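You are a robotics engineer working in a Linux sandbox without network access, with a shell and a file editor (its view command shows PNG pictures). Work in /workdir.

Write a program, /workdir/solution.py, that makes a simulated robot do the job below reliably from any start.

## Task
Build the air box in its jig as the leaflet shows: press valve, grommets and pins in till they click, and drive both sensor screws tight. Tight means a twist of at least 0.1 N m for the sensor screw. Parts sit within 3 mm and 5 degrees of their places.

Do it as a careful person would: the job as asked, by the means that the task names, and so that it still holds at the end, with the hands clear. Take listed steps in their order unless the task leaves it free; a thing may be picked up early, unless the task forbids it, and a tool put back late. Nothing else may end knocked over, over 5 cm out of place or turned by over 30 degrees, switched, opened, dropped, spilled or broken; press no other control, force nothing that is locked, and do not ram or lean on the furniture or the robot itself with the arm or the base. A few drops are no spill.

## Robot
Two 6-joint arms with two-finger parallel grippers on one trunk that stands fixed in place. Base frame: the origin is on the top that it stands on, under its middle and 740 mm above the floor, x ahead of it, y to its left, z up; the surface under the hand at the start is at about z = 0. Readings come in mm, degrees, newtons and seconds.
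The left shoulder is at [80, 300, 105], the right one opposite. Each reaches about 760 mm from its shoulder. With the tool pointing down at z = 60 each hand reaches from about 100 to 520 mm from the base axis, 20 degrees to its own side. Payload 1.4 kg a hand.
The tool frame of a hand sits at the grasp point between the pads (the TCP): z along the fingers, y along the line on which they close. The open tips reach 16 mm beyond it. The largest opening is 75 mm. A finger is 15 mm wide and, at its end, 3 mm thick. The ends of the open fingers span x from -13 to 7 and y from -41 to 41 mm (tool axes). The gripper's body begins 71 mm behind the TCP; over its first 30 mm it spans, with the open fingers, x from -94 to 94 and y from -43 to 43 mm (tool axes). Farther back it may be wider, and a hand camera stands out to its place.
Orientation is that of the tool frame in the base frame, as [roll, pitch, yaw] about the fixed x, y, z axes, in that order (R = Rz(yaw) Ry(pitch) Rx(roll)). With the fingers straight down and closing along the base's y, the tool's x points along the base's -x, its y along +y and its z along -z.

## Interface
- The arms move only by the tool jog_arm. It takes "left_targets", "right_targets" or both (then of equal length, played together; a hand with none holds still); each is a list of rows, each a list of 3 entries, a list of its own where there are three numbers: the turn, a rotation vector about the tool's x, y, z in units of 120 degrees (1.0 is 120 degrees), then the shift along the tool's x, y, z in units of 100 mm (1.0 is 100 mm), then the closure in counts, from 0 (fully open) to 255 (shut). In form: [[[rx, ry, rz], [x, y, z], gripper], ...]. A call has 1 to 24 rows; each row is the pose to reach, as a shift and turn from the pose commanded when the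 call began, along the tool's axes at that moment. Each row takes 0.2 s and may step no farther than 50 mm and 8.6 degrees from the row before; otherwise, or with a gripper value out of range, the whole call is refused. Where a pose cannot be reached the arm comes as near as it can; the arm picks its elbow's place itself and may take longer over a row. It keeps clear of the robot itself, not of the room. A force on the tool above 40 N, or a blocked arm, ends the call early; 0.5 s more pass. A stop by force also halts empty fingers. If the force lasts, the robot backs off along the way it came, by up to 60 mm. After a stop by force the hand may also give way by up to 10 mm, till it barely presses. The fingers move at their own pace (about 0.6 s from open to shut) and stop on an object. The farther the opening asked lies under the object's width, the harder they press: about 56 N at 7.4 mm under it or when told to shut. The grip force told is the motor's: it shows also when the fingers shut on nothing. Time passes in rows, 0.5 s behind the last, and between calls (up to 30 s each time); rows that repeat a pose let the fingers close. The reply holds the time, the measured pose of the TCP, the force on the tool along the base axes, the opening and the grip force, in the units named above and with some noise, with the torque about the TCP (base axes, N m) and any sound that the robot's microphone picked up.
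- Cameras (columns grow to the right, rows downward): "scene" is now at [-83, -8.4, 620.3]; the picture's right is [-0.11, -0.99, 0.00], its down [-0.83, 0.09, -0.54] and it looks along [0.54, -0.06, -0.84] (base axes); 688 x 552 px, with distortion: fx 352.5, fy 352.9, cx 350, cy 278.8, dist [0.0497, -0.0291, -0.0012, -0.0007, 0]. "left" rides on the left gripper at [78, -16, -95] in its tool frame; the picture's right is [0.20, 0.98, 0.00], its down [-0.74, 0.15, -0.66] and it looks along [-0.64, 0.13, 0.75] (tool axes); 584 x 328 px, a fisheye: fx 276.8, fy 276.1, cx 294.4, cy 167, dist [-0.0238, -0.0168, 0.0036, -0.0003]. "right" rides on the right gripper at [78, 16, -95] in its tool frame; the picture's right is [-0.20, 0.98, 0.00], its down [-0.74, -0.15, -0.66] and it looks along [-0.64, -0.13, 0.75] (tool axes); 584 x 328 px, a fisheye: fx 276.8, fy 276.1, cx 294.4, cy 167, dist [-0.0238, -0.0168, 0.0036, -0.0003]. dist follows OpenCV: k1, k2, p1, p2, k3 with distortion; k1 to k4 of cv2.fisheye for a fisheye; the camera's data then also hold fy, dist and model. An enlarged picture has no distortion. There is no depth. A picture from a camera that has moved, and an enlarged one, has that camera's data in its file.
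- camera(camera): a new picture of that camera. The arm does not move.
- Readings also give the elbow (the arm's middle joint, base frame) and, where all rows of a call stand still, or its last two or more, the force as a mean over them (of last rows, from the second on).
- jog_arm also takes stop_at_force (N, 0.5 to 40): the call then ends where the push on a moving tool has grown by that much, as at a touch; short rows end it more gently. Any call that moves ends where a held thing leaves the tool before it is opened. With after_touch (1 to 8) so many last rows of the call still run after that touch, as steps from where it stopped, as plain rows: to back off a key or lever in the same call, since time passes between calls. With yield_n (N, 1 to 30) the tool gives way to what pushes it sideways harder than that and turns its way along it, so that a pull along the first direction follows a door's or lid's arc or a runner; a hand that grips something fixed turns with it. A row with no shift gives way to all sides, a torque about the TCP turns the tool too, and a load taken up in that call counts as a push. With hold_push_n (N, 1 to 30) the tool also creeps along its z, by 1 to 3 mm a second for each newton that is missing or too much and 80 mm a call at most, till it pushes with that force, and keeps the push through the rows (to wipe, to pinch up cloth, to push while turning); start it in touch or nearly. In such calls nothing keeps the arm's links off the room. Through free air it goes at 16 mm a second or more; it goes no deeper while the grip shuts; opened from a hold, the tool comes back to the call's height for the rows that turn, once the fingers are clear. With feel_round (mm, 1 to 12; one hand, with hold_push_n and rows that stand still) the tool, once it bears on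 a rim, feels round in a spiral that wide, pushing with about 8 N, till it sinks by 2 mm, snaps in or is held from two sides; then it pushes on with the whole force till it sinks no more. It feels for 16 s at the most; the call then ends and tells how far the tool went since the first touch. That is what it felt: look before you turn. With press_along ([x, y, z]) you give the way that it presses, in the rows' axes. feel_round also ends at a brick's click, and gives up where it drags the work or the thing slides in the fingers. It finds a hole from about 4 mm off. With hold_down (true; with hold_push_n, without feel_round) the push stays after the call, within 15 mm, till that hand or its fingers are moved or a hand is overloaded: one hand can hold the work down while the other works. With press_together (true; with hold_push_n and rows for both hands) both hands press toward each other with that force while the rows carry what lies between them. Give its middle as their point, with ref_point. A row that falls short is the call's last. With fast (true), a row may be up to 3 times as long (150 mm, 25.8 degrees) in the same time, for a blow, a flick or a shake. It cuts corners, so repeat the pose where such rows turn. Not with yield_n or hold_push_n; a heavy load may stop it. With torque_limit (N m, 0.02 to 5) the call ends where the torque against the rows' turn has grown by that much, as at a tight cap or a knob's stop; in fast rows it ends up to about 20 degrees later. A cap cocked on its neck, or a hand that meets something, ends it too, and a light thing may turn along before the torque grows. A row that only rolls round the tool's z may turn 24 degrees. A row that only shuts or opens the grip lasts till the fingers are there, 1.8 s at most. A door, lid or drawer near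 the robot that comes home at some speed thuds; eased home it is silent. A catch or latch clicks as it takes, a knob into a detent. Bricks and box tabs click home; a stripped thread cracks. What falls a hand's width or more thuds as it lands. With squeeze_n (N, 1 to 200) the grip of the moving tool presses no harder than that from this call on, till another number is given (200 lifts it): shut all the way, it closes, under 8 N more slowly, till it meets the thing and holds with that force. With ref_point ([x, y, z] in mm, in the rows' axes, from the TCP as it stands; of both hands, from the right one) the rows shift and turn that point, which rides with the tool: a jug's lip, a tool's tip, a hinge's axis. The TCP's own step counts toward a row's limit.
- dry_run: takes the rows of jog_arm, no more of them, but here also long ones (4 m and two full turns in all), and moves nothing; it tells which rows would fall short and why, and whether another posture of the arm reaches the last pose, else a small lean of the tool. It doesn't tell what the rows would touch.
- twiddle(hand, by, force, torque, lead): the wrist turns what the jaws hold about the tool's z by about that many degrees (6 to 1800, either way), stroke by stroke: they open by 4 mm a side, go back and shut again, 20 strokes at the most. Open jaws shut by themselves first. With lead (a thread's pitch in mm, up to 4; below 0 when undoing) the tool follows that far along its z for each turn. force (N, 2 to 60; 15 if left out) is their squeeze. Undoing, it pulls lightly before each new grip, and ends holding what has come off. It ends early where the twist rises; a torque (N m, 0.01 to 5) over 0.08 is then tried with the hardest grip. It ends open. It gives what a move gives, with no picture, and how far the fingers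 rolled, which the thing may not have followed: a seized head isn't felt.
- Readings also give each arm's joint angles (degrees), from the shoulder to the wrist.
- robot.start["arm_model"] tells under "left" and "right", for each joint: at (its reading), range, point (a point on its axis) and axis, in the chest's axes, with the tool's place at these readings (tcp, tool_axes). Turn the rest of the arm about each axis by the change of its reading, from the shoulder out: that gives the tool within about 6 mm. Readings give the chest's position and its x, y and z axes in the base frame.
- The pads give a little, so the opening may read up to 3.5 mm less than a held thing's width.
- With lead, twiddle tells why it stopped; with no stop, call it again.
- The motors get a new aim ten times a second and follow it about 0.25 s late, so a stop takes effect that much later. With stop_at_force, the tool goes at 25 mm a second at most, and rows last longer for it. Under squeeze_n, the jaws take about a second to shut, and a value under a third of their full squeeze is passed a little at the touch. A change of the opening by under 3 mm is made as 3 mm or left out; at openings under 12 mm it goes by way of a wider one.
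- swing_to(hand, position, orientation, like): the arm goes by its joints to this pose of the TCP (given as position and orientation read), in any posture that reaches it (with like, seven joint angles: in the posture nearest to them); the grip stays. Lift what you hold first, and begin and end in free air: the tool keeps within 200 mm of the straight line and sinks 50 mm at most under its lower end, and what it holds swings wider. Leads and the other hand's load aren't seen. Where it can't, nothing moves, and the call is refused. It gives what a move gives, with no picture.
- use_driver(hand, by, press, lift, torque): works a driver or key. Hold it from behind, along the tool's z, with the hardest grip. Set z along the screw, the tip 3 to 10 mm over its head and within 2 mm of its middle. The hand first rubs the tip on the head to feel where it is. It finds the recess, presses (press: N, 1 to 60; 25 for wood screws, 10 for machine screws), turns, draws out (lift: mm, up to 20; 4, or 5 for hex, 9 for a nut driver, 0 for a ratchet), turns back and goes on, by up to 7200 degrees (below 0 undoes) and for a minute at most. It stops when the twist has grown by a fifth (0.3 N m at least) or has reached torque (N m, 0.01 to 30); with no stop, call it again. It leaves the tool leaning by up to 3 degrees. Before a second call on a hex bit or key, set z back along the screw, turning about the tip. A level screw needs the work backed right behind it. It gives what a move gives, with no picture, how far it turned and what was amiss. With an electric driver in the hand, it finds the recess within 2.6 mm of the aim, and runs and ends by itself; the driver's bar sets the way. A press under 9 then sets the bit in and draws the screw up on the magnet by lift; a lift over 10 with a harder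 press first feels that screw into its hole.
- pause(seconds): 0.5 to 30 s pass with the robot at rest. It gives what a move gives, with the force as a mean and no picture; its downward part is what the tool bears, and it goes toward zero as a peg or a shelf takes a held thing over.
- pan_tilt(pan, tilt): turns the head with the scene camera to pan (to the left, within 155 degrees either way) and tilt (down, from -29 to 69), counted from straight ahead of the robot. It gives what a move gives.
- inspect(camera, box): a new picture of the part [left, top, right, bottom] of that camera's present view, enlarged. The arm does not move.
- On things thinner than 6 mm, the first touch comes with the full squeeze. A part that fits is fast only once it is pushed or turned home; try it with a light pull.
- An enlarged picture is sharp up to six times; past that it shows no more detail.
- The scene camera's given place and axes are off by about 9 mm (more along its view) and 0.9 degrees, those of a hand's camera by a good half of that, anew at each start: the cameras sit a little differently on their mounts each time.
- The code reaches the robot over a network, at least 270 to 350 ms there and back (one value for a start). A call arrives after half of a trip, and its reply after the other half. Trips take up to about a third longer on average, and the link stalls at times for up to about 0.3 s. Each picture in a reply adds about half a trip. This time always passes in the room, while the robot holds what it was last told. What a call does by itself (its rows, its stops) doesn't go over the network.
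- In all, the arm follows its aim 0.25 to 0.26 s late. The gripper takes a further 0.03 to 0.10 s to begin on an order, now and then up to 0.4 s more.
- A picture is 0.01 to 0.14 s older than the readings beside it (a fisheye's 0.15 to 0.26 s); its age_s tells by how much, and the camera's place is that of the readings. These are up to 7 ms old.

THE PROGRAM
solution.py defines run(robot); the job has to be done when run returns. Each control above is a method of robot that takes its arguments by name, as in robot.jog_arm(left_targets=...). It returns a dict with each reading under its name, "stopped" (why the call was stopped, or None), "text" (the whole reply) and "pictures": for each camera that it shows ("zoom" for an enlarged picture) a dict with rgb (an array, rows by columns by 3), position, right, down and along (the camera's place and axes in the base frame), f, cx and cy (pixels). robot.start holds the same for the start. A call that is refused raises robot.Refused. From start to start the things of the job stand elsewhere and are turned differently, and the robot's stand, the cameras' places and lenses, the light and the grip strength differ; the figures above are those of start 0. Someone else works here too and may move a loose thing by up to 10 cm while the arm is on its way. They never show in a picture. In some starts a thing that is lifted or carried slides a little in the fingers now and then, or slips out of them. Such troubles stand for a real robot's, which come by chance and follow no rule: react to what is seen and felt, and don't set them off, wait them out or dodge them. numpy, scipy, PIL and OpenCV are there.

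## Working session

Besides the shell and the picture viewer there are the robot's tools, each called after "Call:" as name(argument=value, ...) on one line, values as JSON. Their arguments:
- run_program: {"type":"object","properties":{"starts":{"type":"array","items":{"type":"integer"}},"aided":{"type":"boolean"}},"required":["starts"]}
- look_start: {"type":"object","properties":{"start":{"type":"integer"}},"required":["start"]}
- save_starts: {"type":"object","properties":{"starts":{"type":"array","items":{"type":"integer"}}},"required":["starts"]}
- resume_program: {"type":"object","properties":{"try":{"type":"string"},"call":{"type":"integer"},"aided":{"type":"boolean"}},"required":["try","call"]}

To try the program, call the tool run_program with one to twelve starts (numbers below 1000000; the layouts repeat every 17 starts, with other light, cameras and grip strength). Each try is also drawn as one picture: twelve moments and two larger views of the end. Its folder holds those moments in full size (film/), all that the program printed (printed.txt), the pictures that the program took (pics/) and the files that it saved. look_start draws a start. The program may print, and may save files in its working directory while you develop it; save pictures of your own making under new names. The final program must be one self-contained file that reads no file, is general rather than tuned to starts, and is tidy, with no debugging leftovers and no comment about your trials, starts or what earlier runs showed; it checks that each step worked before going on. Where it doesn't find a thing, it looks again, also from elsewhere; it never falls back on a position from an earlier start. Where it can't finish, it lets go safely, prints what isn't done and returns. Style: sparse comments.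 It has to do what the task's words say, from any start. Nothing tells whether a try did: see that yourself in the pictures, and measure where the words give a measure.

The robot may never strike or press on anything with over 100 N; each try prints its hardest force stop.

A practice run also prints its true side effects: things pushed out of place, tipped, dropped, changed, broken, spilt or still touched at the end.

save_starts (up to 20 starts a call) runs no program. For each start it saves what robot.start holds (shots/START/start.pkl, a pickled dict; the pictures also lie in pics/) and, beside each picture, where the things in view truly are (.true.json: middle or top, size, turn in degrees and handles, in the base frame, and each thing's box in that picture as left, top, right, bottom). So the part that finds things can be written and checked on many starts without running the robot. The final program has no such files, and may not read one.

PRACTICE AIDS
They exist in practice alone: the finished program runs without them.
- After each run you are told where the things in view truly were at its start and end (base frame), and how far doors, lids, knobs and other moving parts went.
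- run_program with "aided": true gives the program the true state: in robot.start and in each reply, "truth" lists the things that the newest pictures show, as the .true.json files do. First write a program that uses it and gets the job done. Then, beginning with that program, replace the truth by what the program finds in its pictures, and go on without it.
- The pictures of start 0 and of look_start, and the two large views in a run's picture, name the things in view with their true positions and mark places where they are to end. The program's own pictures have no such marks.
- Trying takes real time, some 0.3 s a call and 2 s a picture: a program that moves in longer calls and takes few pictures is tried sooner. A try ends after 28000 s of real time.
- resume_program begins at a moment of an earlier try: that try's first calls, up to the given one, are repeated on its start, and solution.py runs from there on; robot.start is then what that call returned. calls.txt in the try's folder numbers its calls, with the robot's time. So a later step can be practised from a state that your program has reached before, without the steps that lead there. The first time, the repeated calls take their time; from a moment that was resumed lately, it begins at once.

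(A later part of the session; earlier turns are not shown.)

View /workdir/pics/m.png

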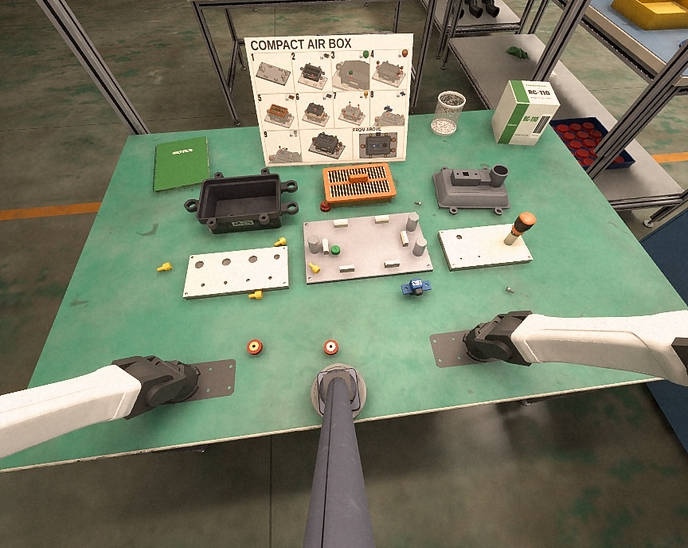

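```bash
cd /workdir; wc -l src/*.py dev/h.py; cat mk.sh
```

```text
   103 src/a_geom.py
   145 src/b_shape.py
   182 src/c_models.py
   246 src/d_vision.py
   341 src/e_arm.py
   358 src/f_plan.py
   303 src/g_find.py
   492 src/h_hands.py
   251 src/i_job.py
   165 dev/h.py
  2586 total
#!/bin/bash
# mk.sh [RUN STEP [LAST]] : writes the dev solution.py; prints the call to resume at
cd /workdir
if [ -n "$1" ] && [ "$1" != - ]; then d=$(ls -d runs/$(printf %03d $((10#$1)))_*); cp="'/workdir/$d/cp/$2.pkl'"; echo $d; grep "STEP $2 " $d/log.txt; else cp=None; fi
cat > solution.py <<F
import os, sys
os.environ['OPENBLAS_NUM_THREADS'] = os.environ['OMP_NUM_THREADS'] = '1'
sys.path.insert(0, '/workdir/dev')
import h
def run(robot):
    h.main(robot, $cp, ${3:-99})
F
```

```bash
cd /workdir; cat src/h_hands.py
```

```text
# ---------------------------------------------------------------- seeing and moving with a hand

SURE = spread((.3, .3, .2, .1, .1, .1))
FIRM = .13
# Where to try next, beside the seat as seen, when a part lands on the rim.
TAPS = [(0, 0), (0, 0), (.9, 0), (-.9, 0), (0, .9), (0, -.9), (1.3, 1.3), (-1.3, -1.3), (1.3, -1.3), (-1.3, 1.3)]


class Lost(Setback):
    """A part is not where it was thought to be."""

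    def __init__(self, part):
        super().__init__(f'the {part.kind} is not where it was')
        self.part = part


class Hand(Arm):
    """An arm that knows the bench."""

    def __init__(self, robot, name, bench):
        super().__init__(robot, name)
        self.bench, self.is_parked, self.grey = bench, False, np.zeros(3)
        self.handicap = {kind: np.zeros(len(grips.poses)) for kind, grips in GRIPS.items()}
        self.grip = self.taken = self.grip_width = None
        self.chance = np.random.default_rng(1)

    def call(self, control, **arguments):
        try:
            super().call(control, **arguments)
        except Stopped as stop:
            if self.held and 'left the tool' in str(stop):
                self.lose()
            raise

    def lose(self):
        part, self.held = self.held, None
        raise Lost(part)

    def around(self):
        """All that may hide something from the camera."""
        if self.held:
            self.held.T = self.T @ self.grip
        return self.bench.things + [Thing(fingers_shape(self.width), self.T)]

    def load(self):
        if self.held:
            shape = self.held.shape
            return apply(self.grip, shape.points[::1 + len(shape.points) // 150])

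    def high(self, azimuth):
        """A posture above all things, as near to this azimuth as the pole allows."""
        return np.array([self.side * max(self.side * azimuth, -40), -5, 85, 65, 0, 0.])

    def travel(self, goal, opening=None, then=()):
        """Goes to these readings along a way that is clear, provided that the postures then are allowed as well."""
        if np.isnan([goal, *then]).any():
            raise Setback('out of reach')
        if self.is_parked:
            self.is_parked = False
            self.play([self.high(self.q[0]), self.high(goal[0])])
        widest = max(self.width, opening or 0)
        chain = route(self, self.q, goal, self.bench.ground(self.held), widest, self.load())
        if chain is None:
            raise Setback('no clear way')
        pace = 26 if self.held and self.held.kind in LARGE else 38

        def eased(length):
            t = np.linspace(0, 1, math.ceil(length / pace + 2.5) + 1)[1:]
            ramp = min(.5, 2.5 / len(t))
            return length * np.interp(t, *zip(*[(u, np.clip(u, 0, ramp) ** 2 / (2 * ramp) + np.clip(u - ramp, 0, None)
                                                 - np.clip(u - 1 + ramp, 0, None) ** 2 / (2 * ramp))
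                                                for u in np.linspace(0, 1, 50)])) / (1 - ramp)

        path = resample(chain, eased)[0]
        self.check(np.array([*path[::-1 - len(path) // 12][::-1], *then]), widest)
        self.steer(path, rest=3, opening=opening)

    def rise(self, height):
        self.steer(climb(self, self.q, np.linspace(0, height, 5)[1:])[1:])

    def park(self):
        """Swings the arm out of the head's view."""
        if not self.is_parked:
            try:
                self.travel(self.high(self.q[0]))
            except Setback:
                self.rise(80)
            self.play([self.high(self.q[0]), self.high(145 * self.side), np.array([145 * self.side, 25, 60, 85, 0, 0])])
            self.is_parked = True

    def find_eye(self, views):
        """Where the camera sits on the hand, from how the open fingers show in it."""
        fingers = Thing(fingers_shape(self.width), inv(self.eye))
        fingers.cov = spread((8, 8, 12, .7, .7, .7))
        for view in views:
            view.T = pose()
        if len(views) == 1:
            starts = []
            for depth in range(-20, 21, 4):
                fingers.T = shifted(inv(self.given_eye), inv(self.given_eye)[:3, 3] * depth / 125)
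                points, tangents = views[0].visible(fingers, (), 200)
                shifts = np.c_[grid(16, 1.), np.zeros(len(grid(16, 1.)))]
                scores = views[0].scores(apply(fingers.T, points), tangents @ fingers.T[:3, :3].T, shifts, 3)
                starts.append((scores.max(), shifted(fingers.T, shifts[scores.argmax()])))
            fit_best(views[0], fingers, (), [T for _, T in sorted(starts, key=lambda s: -s[0])[:4]])
        fingers.T = pose(fingers.T[:3, 3], inv(self.given_eye)[:3, :3])
        refine([(view, fingers) for view in views], [fingers], (), (3, 2, 1.5, 1, 1))
        self.eye = inv(fingers.T)
        return views[-1].support(fingers)[0]

    def landmarks(self, view, others, unsure=()):
        return [t for t in self.bench.all(*PLATES, *LARGE)
                if t is not self.held and t not in unsure and len(view.visible(t, others)[0]) > 30]

    def lock_on(self, view, others, unsure):
        """Brings the camera near to its true pose, from several starts unless one of them fits well."""
        start, results = view.T, []
        view.cov = view.cov + spread((1.5, 1.5, 1.5, .25, .25, .25))
        doubt = math.sqrt(np.linalg.eigvalsh(view.cov[3:, 3:]).max())
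        for k, view.T in enumerate([start] + scattered(start, .6 * view.cov, 8)):
            marks = self.landmarks(view, others, unsure)
            if marks:
                if k:
                    aim_view(view, marks, others, 4 * doubt + .5, np.linspace(-2, 2, 5) * min(doubt, 2.5))
                refine([(view, t) for t in marks], [view], others, (8, 5, 5, 3, 3, 1.5)[2 * (doubt < .7):] + (1.5,), [start])
                scores = np.array([view.support(t, others, 1.5 + (doubt > .7)) for t in marks])
                results.append((np.average(scores[:, 0], weights=scores[:, 1] + 1) + .02 * (k == 0), view.T))
            if not results or max(r[0] for r in results) > (.65 if k > 1 else .72 if k else .85):
                break
        view.T = max(results, key=lambda r: r[0])[1] if results else start

    def locate(self, view, others, unsure=()):
        """Fits the camera and the large things in view to one another; gives those that were seen."""
        view.T, view.cov, _ = self.camera()
        prior = view.T
        self.lock_on(view, others, unsure)
        if self.calibrated:
            self.P[self.LOCAL, self.LOCAL] += np.diag(between(prior, view.T) ** 2) / 2
        view.cov, marks = self.camera()[1], self.landmarks(view, others, unsure)
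        while marks:
            free = [view] + marks
            before = [x.T for x in free]
            cov = refine([(view, t) for t in marks], free, others, means=[prior] + before[1:])
            seen = [t for t in marks if view.support(t, others)[0] > .45]
            if len(seen) == len(marks):
                self.learn(view.T, cov[:6, :6])
                for k, t in enumerate(marks, 1):
                    t.cov = cov[6 * k:6 * k + 6, 6 * k:6 * k + 6] * .9 + .1 * t.cov + .3 * SURE
                break
            for x, T in zip(free, before):
                x.T = T
            marks = seen
        view.T = self.camera()[0]
        return marks

    def outlooks(self, points, farthest):
        """Postures high over the bench, and which of the points the camera would have before it in each."""
        q = self.chance.uniform((-60, -10, 60, 35, -40, -90), (100, 50, 140, 82, 40, 90), (3000, 6)) * (self.side, 1, 1, 1, 1, 1)
        q = q[self.bench.ground().clearance(self, q, OPEN, care=3) > 45]
        cameras = self.frames(q)[-1] @ self.eye
        p = (points - cameras[:, None, :3, 3]) @ cameras[:, :3, :3]
        return q, (norm(p[..., :2], axis=2) < .5 * p[..., 2]) & (p[..., 2] < farthest)

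    def calibrate(self):
        """Looks at the large things from several postures, until the hand's true place is known."""
        views, good = [], 0
        q, shown = self.outlooks(np.vstack([apply(t.T, t.shape.points[::len(t.shape.points) // 40])
                                            for t in self.bench.all(*PLATES, *LARGE)]), 430)
        counts = np.sort(shown.sum(1))[::-1]
        q = q[np.argsort(-shown.sum(1))[:np.clip(np.sum(counts > .4 * counts[0]), 12, 150)]]
        for _ in range(9):
            gains = [np.linalg.slogdet(J @ self.P @ J.T + SURE)[1] for J in (self.model(x)[1] for x in q)]
            k = np.argmax(gains - norm(q - self.q, axis=1) / 80)
            self.travel(q[k], OPEN)
            q = np.delete(q, k, 0)
            view = self.picture(self.T[:3, 3])
            if self.find_eye(views + [view]) > .5:
                views.append(view)
                good += bool(self.locate(view, self.around()))
            if good >= 4:
                self.calibrated = True
                return
        raise Setback(f'the {self.name} hand does not find itself in its pictures')

    def look(self, *unsure):
        """A picture of what lies before the fingers, with the hand's place and its load's fitted to it."""
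        view = self.picture(self.T[:3, 3])
        self.grey = grey_point(view, self.grey)
        if self.held:
            self.see_grip(view)
        self.locate(view, self.around(), unsure)
        return view

    def sweep(self, points):
        """Looks for the missing small parts at these points; gives the points that the hand cannot see."""
        q, shown = self.outlooks(points, 330)
        worth = np.ones(len(points))
        while (shown @ worth).max(initial=0) > 6 and any(map(self.bench.missing, SMALL)):
            k = np.argmax(shown @ worth / (1 + norm(q - self.q, axis=1) / 300))
            self.travel(q[k], OPEN)
            view, others = self.look(), self.around()
            self.bench.find_table(from_above(view, coloured(view, 'mat', self.grey)))
            self.bench.find_small([view], self.picture, self.grey, others[-1:])
            worth[shown[k]] *= .4 * hidden(view.T[:3, 3], points[shown[k]], others)
            shown[k] = False
        return points[worth > 0]

    def close_up(self, part, view):
        """Screws are too small and dull for the whole picture."""
        return self.picture(part.middle, 45) if part.kind == 'screw' else view

    def see_grip(self, view):
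        """Finds how the load sits between the fingers, starting from how it was taken."""
        part, others = self.held, self.around()
        if self.width < self.grip_width - 4.5:
            self.lose()
        if len(view.visible(part, others)[0]) < .6 * len(view.visible(part, others[-1:])[0]):
            return
        view = self.close_up(part, view)
        between_pads, part.T = self.T @ pose(PAD, rx(-90)), self.T @ self.taken
        before, lever = part.T, carried(part.T[:3, 3] - apply(self.T, PAD))
        part.cov = lever @ spread((1.5, .7, 1.5, 1.5, 3, 1.5), self.T) @ lever.T
        starts = [before] + best_of(search(view, part, others, 3, (-3, 0, 3), 2, between_pads), 2)
        support = fit_best(view, part, others, starts, .005)
        if support < .75:
            starts, part.T = [part.T], before
            turns = np.arange(-60, 61, 3 if part.kind in LARGE else 6)
            starts += best_of(search(view, part, others, 12, turns, 5, between_pads), 5)
            support = fit_best(view, part, others, starts, .01)
        if support > .45:
            ray, moved = unit(part.middle - view.T[:3, 3]), part.middle - apply(before, part.shape.middle)
            slid = norm(np.r_[np.cross(ray, moved), between(before, part.T)[3:] / 2]) > 3.5
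            if part.kind not in LARGE and not slid:
                # One picture tells little of how far away a small thing is.
                part.T = shifted(part.T, -.75 * (ray @ moved) * ray)
            self.grip = inv(self.T) @ part.T
            self.taken = self.grip if slid else self.taken
        self.around()

    def see_part(self, part):
        """Finds a loose part again near where it was; tells whether it lies much as was thought."""
        view = self.close_up(part, self.look(part))
        others, large, before = self.around(), part.kind in LARGE, part.T
        part.cov = spread((3, 3, 1, .3, .3, 2) if large else (3, 3, .6, 1.5, 1.5, 8))
        upright = part.kind in HEADS and abs(part.T[2, 2]) > .95
        turns = [0] if upright else (-4, -2, 0, 2, 4) if large else range(-30, 31, 6)
        support = fit_best(view, part, others, best_of(search(view, part, others, 10, turns, 3), 3))
        if support < .8 and not large:
            rival, match = self.bench.match(view, part.kind, view.project(apply(before, part.shape.middle)),
                                            self.bench.ground(*self.bench.loose(*SMALL)), [t for t in others if t is not part])
            if rival > support + .05:
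                support, part.T = rival, match.T
        if support < .5:
            part.T = before
            self.bench.mistakes.append(part.middle)
            raise Lost(part)
        if large:
            self.locate(view, others)
        return angle(part.T[:3, 2], before[:3, 2]) < 15 and norm(between(before, part.T)[:3]) < 15

    def vantage(self, part):
        """The cost and the readings of the best posture for seeing a part from aslant."""
        T = pose(part.middle * (1, 1, 0) + (apply(part.T, part.shape.corners)[:, 2].max() + 30) * UP)
        costs = grip_costs(self, part.kind, T, self.bench.ground(), lift=0, grips=TOUCHES)
        tools = (T @ TOUCHES.turns[None] @ TOUCHES.poses[:, None])[np.isfinite(costs)]
        if not len(tools):
            return np.inf, None
        q, eyes = self.reach(tools), (tools @ self.eye)[:, :3, 3]
        costs = (costs[np.isfinite(costs)] / 2 + np.abs([angle(eye - part.middle, UP) - 45 for eye in eyes]) / 8
                 + norm(q - self.q, axis=1) / 150)
        points = apply(part.T, part.shape.points[::1 + len(part.shape.points) // 60])
        points = points[points[:, 2] > part.middle[2]]
        others = [t for t in self.bench.things if t is not part]
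        for k, index in enumerate(np.argsort(costs)):
            costs[index] += 8 * (hidden(eyes[index], points, others).mean() if k < 40 else 1)
        return costs.min(), q[costs.argmin()]

    def gauge(self, part, home):
        """Measures how far a part is off its place, as a nudge; it is lost if it is not in its seat at all."""
        view, before = self.close_up(part, self.look(part)), part.T
        others, round_ = self.around(), part.kind in HEADS
        part.cov = spread((.4, .4, 4, 1.5, 1.5, .1) if round_ else (1.5, 1.5, 3, 1.5, 1.5, 1.5))
        starts = [raised(home, height) for height in (0, 2, 4, 7, 11, 16)]
        if not round_:
            part.T = home
            starts += best_of(search(view, part, others, 6, (-3, 0, 3), 2), 2)
        if fit_best(view, part, others, starts, .003) < .5:
            part.T = before
            raise Lost(part)
        return between(home, part.T)

    def tool_for(self, part, T, G, width, push=0., lift=30., stay=.001):
        """The best tool pose for holding a part by the grip G with the part at T; stay is the cost of a degree's turn."""
        grips = Grips([(G, width, 0.)], GRIPS[part.kind].angles)
        costs = grip_costs(self, part.kind, T, self.bench.ground(part), push, lift, grips, 3.5)[0]
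        costs += [stay * norm(between(self.T, T @ turn @ G)[3:]) for turn in grips.turns]
        if not np.isfinite(costs.min()):
            raise Setback(f'no room for the hand at the {part.kind}')
        return T @ grips.turns[costs.argmin()] @ G

    def way_in(self, part, tool, width):
        """The tool's pose, shifted aside if need be, and the opening that keep the fingers farthest from a part."""
        spares = opening_for(part.kind, width) - width - np.array([0, 3.5, 7])
        gaps, tools, openings = map(np.array, zip(*[
            (gap, tool @ pose((0, side * (spare / 2 - gap), 0)), width + spare)
            for spare in spares for gap in np.linspace(spare / 2, .4, 6) for side in (1, -1)]))
        ground, q = self.bench.ground(part), self.reach(tools)
        k = np.argmax(gaps - sum(9 * ~(ground.clearance(self, q, openings, care=care) > -3) for care in (0, -1)))
        return tools[k], openings[k]

    def pick(self, part, k):
        """Takes a part up by its k-th grip, unless it turns out to lie otherwise than planned."""
        G, width = GRIPS[part.kind].poses[k], GRIPS[part.kind].widths[k]
        tool = self.tool_for(part, part.T, G, width)
        above = max(30, apply(part.T, part.shape.corners)[:, 2].max() + 12 - apply(tool, TIP)[:, 2].min())
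        self.travel(climb(self, self.joints(tool), [above])[1], opening_for(part.kind, width), [self.joints(tool)])
        if not self.see_part(part):
            return False
        tool, opening = self.way_in(part, self.tool_for(part, part.T, G, width, stay=.1), width)
        self.line(raised(tool, above - 16), opening=opening)
        self.settle(raised(tool, above - 16), weights=np.diag([1, 1, .3, .3, .3, .3]), within=1, tries=2)
        self.line(tool, 7)
        self.settle(tool, weights=np.diag([1, 1, 1, .3, .3, .3]), within=1, tries=2)
        off = between(inv(G), inv(self.T) @ tool @ inv(G)) * (1, 0, 1, 0, 1, 0)
        self.shut()
        if not width - 4 < self.width < width + 3:
            self.let_go()
            raise Lost(part)
        self.held, self.grip_width = part, width
        self.grip = self.taken = nudged(inv(G), off)
        self.rise(28)
        self.look()
        return True

    def shut(self):
        """Shuts the fingers; their knock on a thin wall may stop the call."""
        try:
            self.fingers(0)
        except Stopped:
            self.fingers(0)

    def let_go(self, rise=30):
        part, self.held = self.held, None
        if part:
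            part.T = self.T @ self.grip
        self.bench.jostle()
        self.fingers(max(self.width + 7, 12))
        self.rise(rise)

    def set_down(self, T):
        part = self.held
        tool = self.tool_for(part, T, inv(self.grip), self.grip_width)
        self.travel(self.joints(raised(tool, 22)), then=[self.joints(tool)])
        self.look()
        tool = self.tool_for(part, T, inv(self.grip), self.grip_width, stay=.1)
        self.line(raised(tool, 5), 8)
        self.settle(raised(tool, 5), weights=np.diag([.3, .3, 1, .4, .4, .1]), within=1, tries=2)
        self.line(raised(tool, -1), 3)
        self.let_go()
        part.T = T

    def insert(self, host, seat, goal):
        """Puts the held part into its seat, presses it as hard as the grip allows, and lets go."""
        part = self.held
        tool = self.tool_for(part, goal, inv(self.grip), self.grip_width, seat.push, seat.lift)
        place = inv(host.T) @ goal
        self.travel(self.joints(raised(tool, seat.lift)), then=[self.joints(tool)])
        for aside in TAPS:
            tool = self.hover(host, shifted(place, (*aside, 0)), seat.depth)
            landed = height = self.enter(tool, seat.depth)
            clicked = False
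            if seat.push and height < 8.5:
                clicked = self.press(tool, part.T[:3, 3], seat.push)
                height = self.T[2, 3] - tool[2, 3]
            if height < min(5.5, seat.depth - 2.8):
                self.let_go(min(seat.lift + 10, 30))
                return clicked
            if part.kind not in LARGE:
                self.feel_rim(seat.depth - .6 - landed)
            self.bench.jostle()
            self.line(raised(tool, seat.depth + 4), free=False)
        raise Setback(f'the {part.kind} does not go in')

    def feel_rim(self, higher):
        """The load met the rim this much later than foreseen, so it is nearer to the camera than it looked."""
        ray = unit(apply(self.grip, self.held.shape.middle) - self.eye[:3, 3])
        rise = self.T[2, :3] @ ray
        self.grip = self.taken = shifted(self.grip, np.clip(higher, -2, 2) * rise / (rise ** 2 + .15) * ray)

    def hover(self, host, place, depth):
        """Brings the held part just over the mouth of its seat; gives the tool's pose with the part home."""
        part = self.held
        weights = np.diag([1, 1, .25, 1, 1, 1.3] if part.kind in LARGE else [1, 1, .25, .2, .2, .02 if part.kind in HEADS else .4])
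        for attempt in range(4):
            self.look()
            tool = self.tool_for(part, host.T @ place, inv(self.grip), self.grip_width, lift=depth + 3, stay=.3)
            q = self.joints(raised(tool, depth - 2))
            q[1] += 5.5 / jacobian(self.frames(q), tool[:3, 3])[2, 1]
            above, tip = self.model(q)[0], apply(self.grip, (0, 0, part.shape.corners[:, 2].min()))
            if attempt and norm(weights @ between(self.T @ pose(tip), above @ pose(tip))) < .8:
                break
            if norm(between(self.T, above)[:3]) > 3:
                self.line(above, 8)
            self.settle(above, tip, weights)
        return tool

    def enter(self, tool, depth):
        """Lowers the held part from over the mouth of its seat, at first with one joint alone; gives how high it stays."""
        sink = (tool[2, 3] + depth - 5 - self.T[2, 3]) / jacobian(self.frames(self.q), tool[:3, 3])[2, 1]
        with suppress(Stopped):
            self.steer([self.q + (0, sink * k / 3, 0, 0, 0, 0) for k in (1, 2, 3)], free=False)
            if self.held.kind in LARGE or self.T[2, 3] - tool[2, 3] < depth - 2:
                self.line(raised(tool, -1.5), 4, free=False)
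        self.around()
        return self.T[2, 3] - tool[2, 3]

    def press(self, tool, point, most):
        """Pushes a point of the tool straight down, harder and harder, until something clicks; tells whether it did."""
        q, self.sounds = self.joints(tool), ''
        with suppress(Stopped):
            for force in np.linspace(0, most, math.ceil(most / 7) + 1)[1:]:
                self.steer([q], rest=3, free=False, push=wind_up(self.frames(q), -force * UP, point))
                if re.search('snap|click', self.sounds):
                    break
        self.steer([self.q], rest=0, free=False)
        return bool(re.search('snap|click', self.sounds))

    def touch_for(self, part, force):
        """The cost and the pose of the shut fingers for pressing on a part's top."""
        T = pose(apply(part.T, TOPS[part.kind]))
        costs = grip_costs(self, part.kind, T, self.bench.ground(), force, 15, TOUCHES, 2.5)
        k, s = np.unravel_index(costs.argmin(), costs.shape)
        return costs[k, s], T @ TOUCHES.turns[s] @ TOUCHES.poses[k]

    def push_down(self, part, force):
        tool = self.touch_for(part, force)[1]
        self.travel(self.joints(raised(tool, 14)), 0, [self.joints(tool)])
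        self.look()
        self.line(raised(tool, 4), 6)
        self.settle(raised(tool, 4), TIP[:2].mean(0), np.diag([1, 1, .3, .1, .1, .1]), .8, 3)
        self.line(raised(tool, -1), 3, free=False)
        clicked = self.press(raised(tool, -1), apply(part.T, TOPS[part.kind]), force)
        self.bench.jostle()
        self.rise(25)
        return clicked

    def turn_screw(self, cover, hole, tools, height, strokes, push):
        """Turns a screw whose head is this high over the flange, stroke by stroke; tells whether it got tight."""
        tools = inv(cover.T) @ tools
        middle = len(tools) // 2
        self.travel(climb(self, self.joints(cover.T @ tools[middle]), [height + 16])[1], ROUND_SCREW)
        self.look()
        tools, foot = cover.T @ tools, apply(cover.T, (*hole, FLANGE))
        self.line(raised(tools[middle], height + 7))
        self.settle(raised(tools[middle], height + 7), apply(inv(tools[middle]), foot), np.diag([1, 1, .3, .3, .3, .1]), .6, 4)
        tools = tools[np.linspace(0, len(tools) - 1, math.ceil(len(tools) / 1.75)).round().astype(int)]
        level = np.array([self.joints(T) for T in tools])
        up = np.array([self.joints(raised(T, 1)) for T in tools]) - level
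        newton = np.array([wind_up(self.frames(q), -UP, foot) for q in level])
        sinks, idle, firm = (angle(tools[0, :3, 1], tools[-1, :3, 1]) - 6) / 360, None, 0
        try:
            for _ in range(strokes):
                riding = height < 4
                path, bear = level + up * (0 if riding else height - 3.5), newton * 2.5 * riding
                if idle is None:
                    self.steer([path[len(path) // 2]], free=False)
                    self.steer(path[len(path) // 2:], rest=0, free=False)
                    self.stroke(path, bear, bear, ROUND_SCREW)
                    idle = self.twist
                self.stroke(path, bear, bear if riding else newton * push, 0)
                if not 7 < self.width < 11.5:
                    break
                firm = firm + 1 if riding and self.twist - idle > FIRM else 0
                if firm == 3:
                    return True
                height = max(0, height - sinks)
            return False
        finally:
            self.steer([self.q], rest=0, free=False)
            self.fingers(ROUND_SCREW)
            self.rise(20)

    def stroke(self, path, bear, push, opening):
        """From the end of a path: opens, goes back along it, closes to an opening and follows it again."""
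        ways = np.sign(np.gradient(path, axis=0))
        back = [q + self.lag(-way) + b for q, way, b in zip(path, ways, bear)][::-1]
        ahead = [q + self.lag(way) + p for q, way, p in zip(path, ways, push)]
        eased = [path[-1] + self.lag(0) + bear[-1]] * 2
        self.play(eased + back[1:] + back[-1:] * 2 + ahead[1:] + ahead[-1:] * 2,
                  [self.opening] + [ROUND_SCREW] * (len(path) + 1) + [opening] * (len(path) + 2))
```

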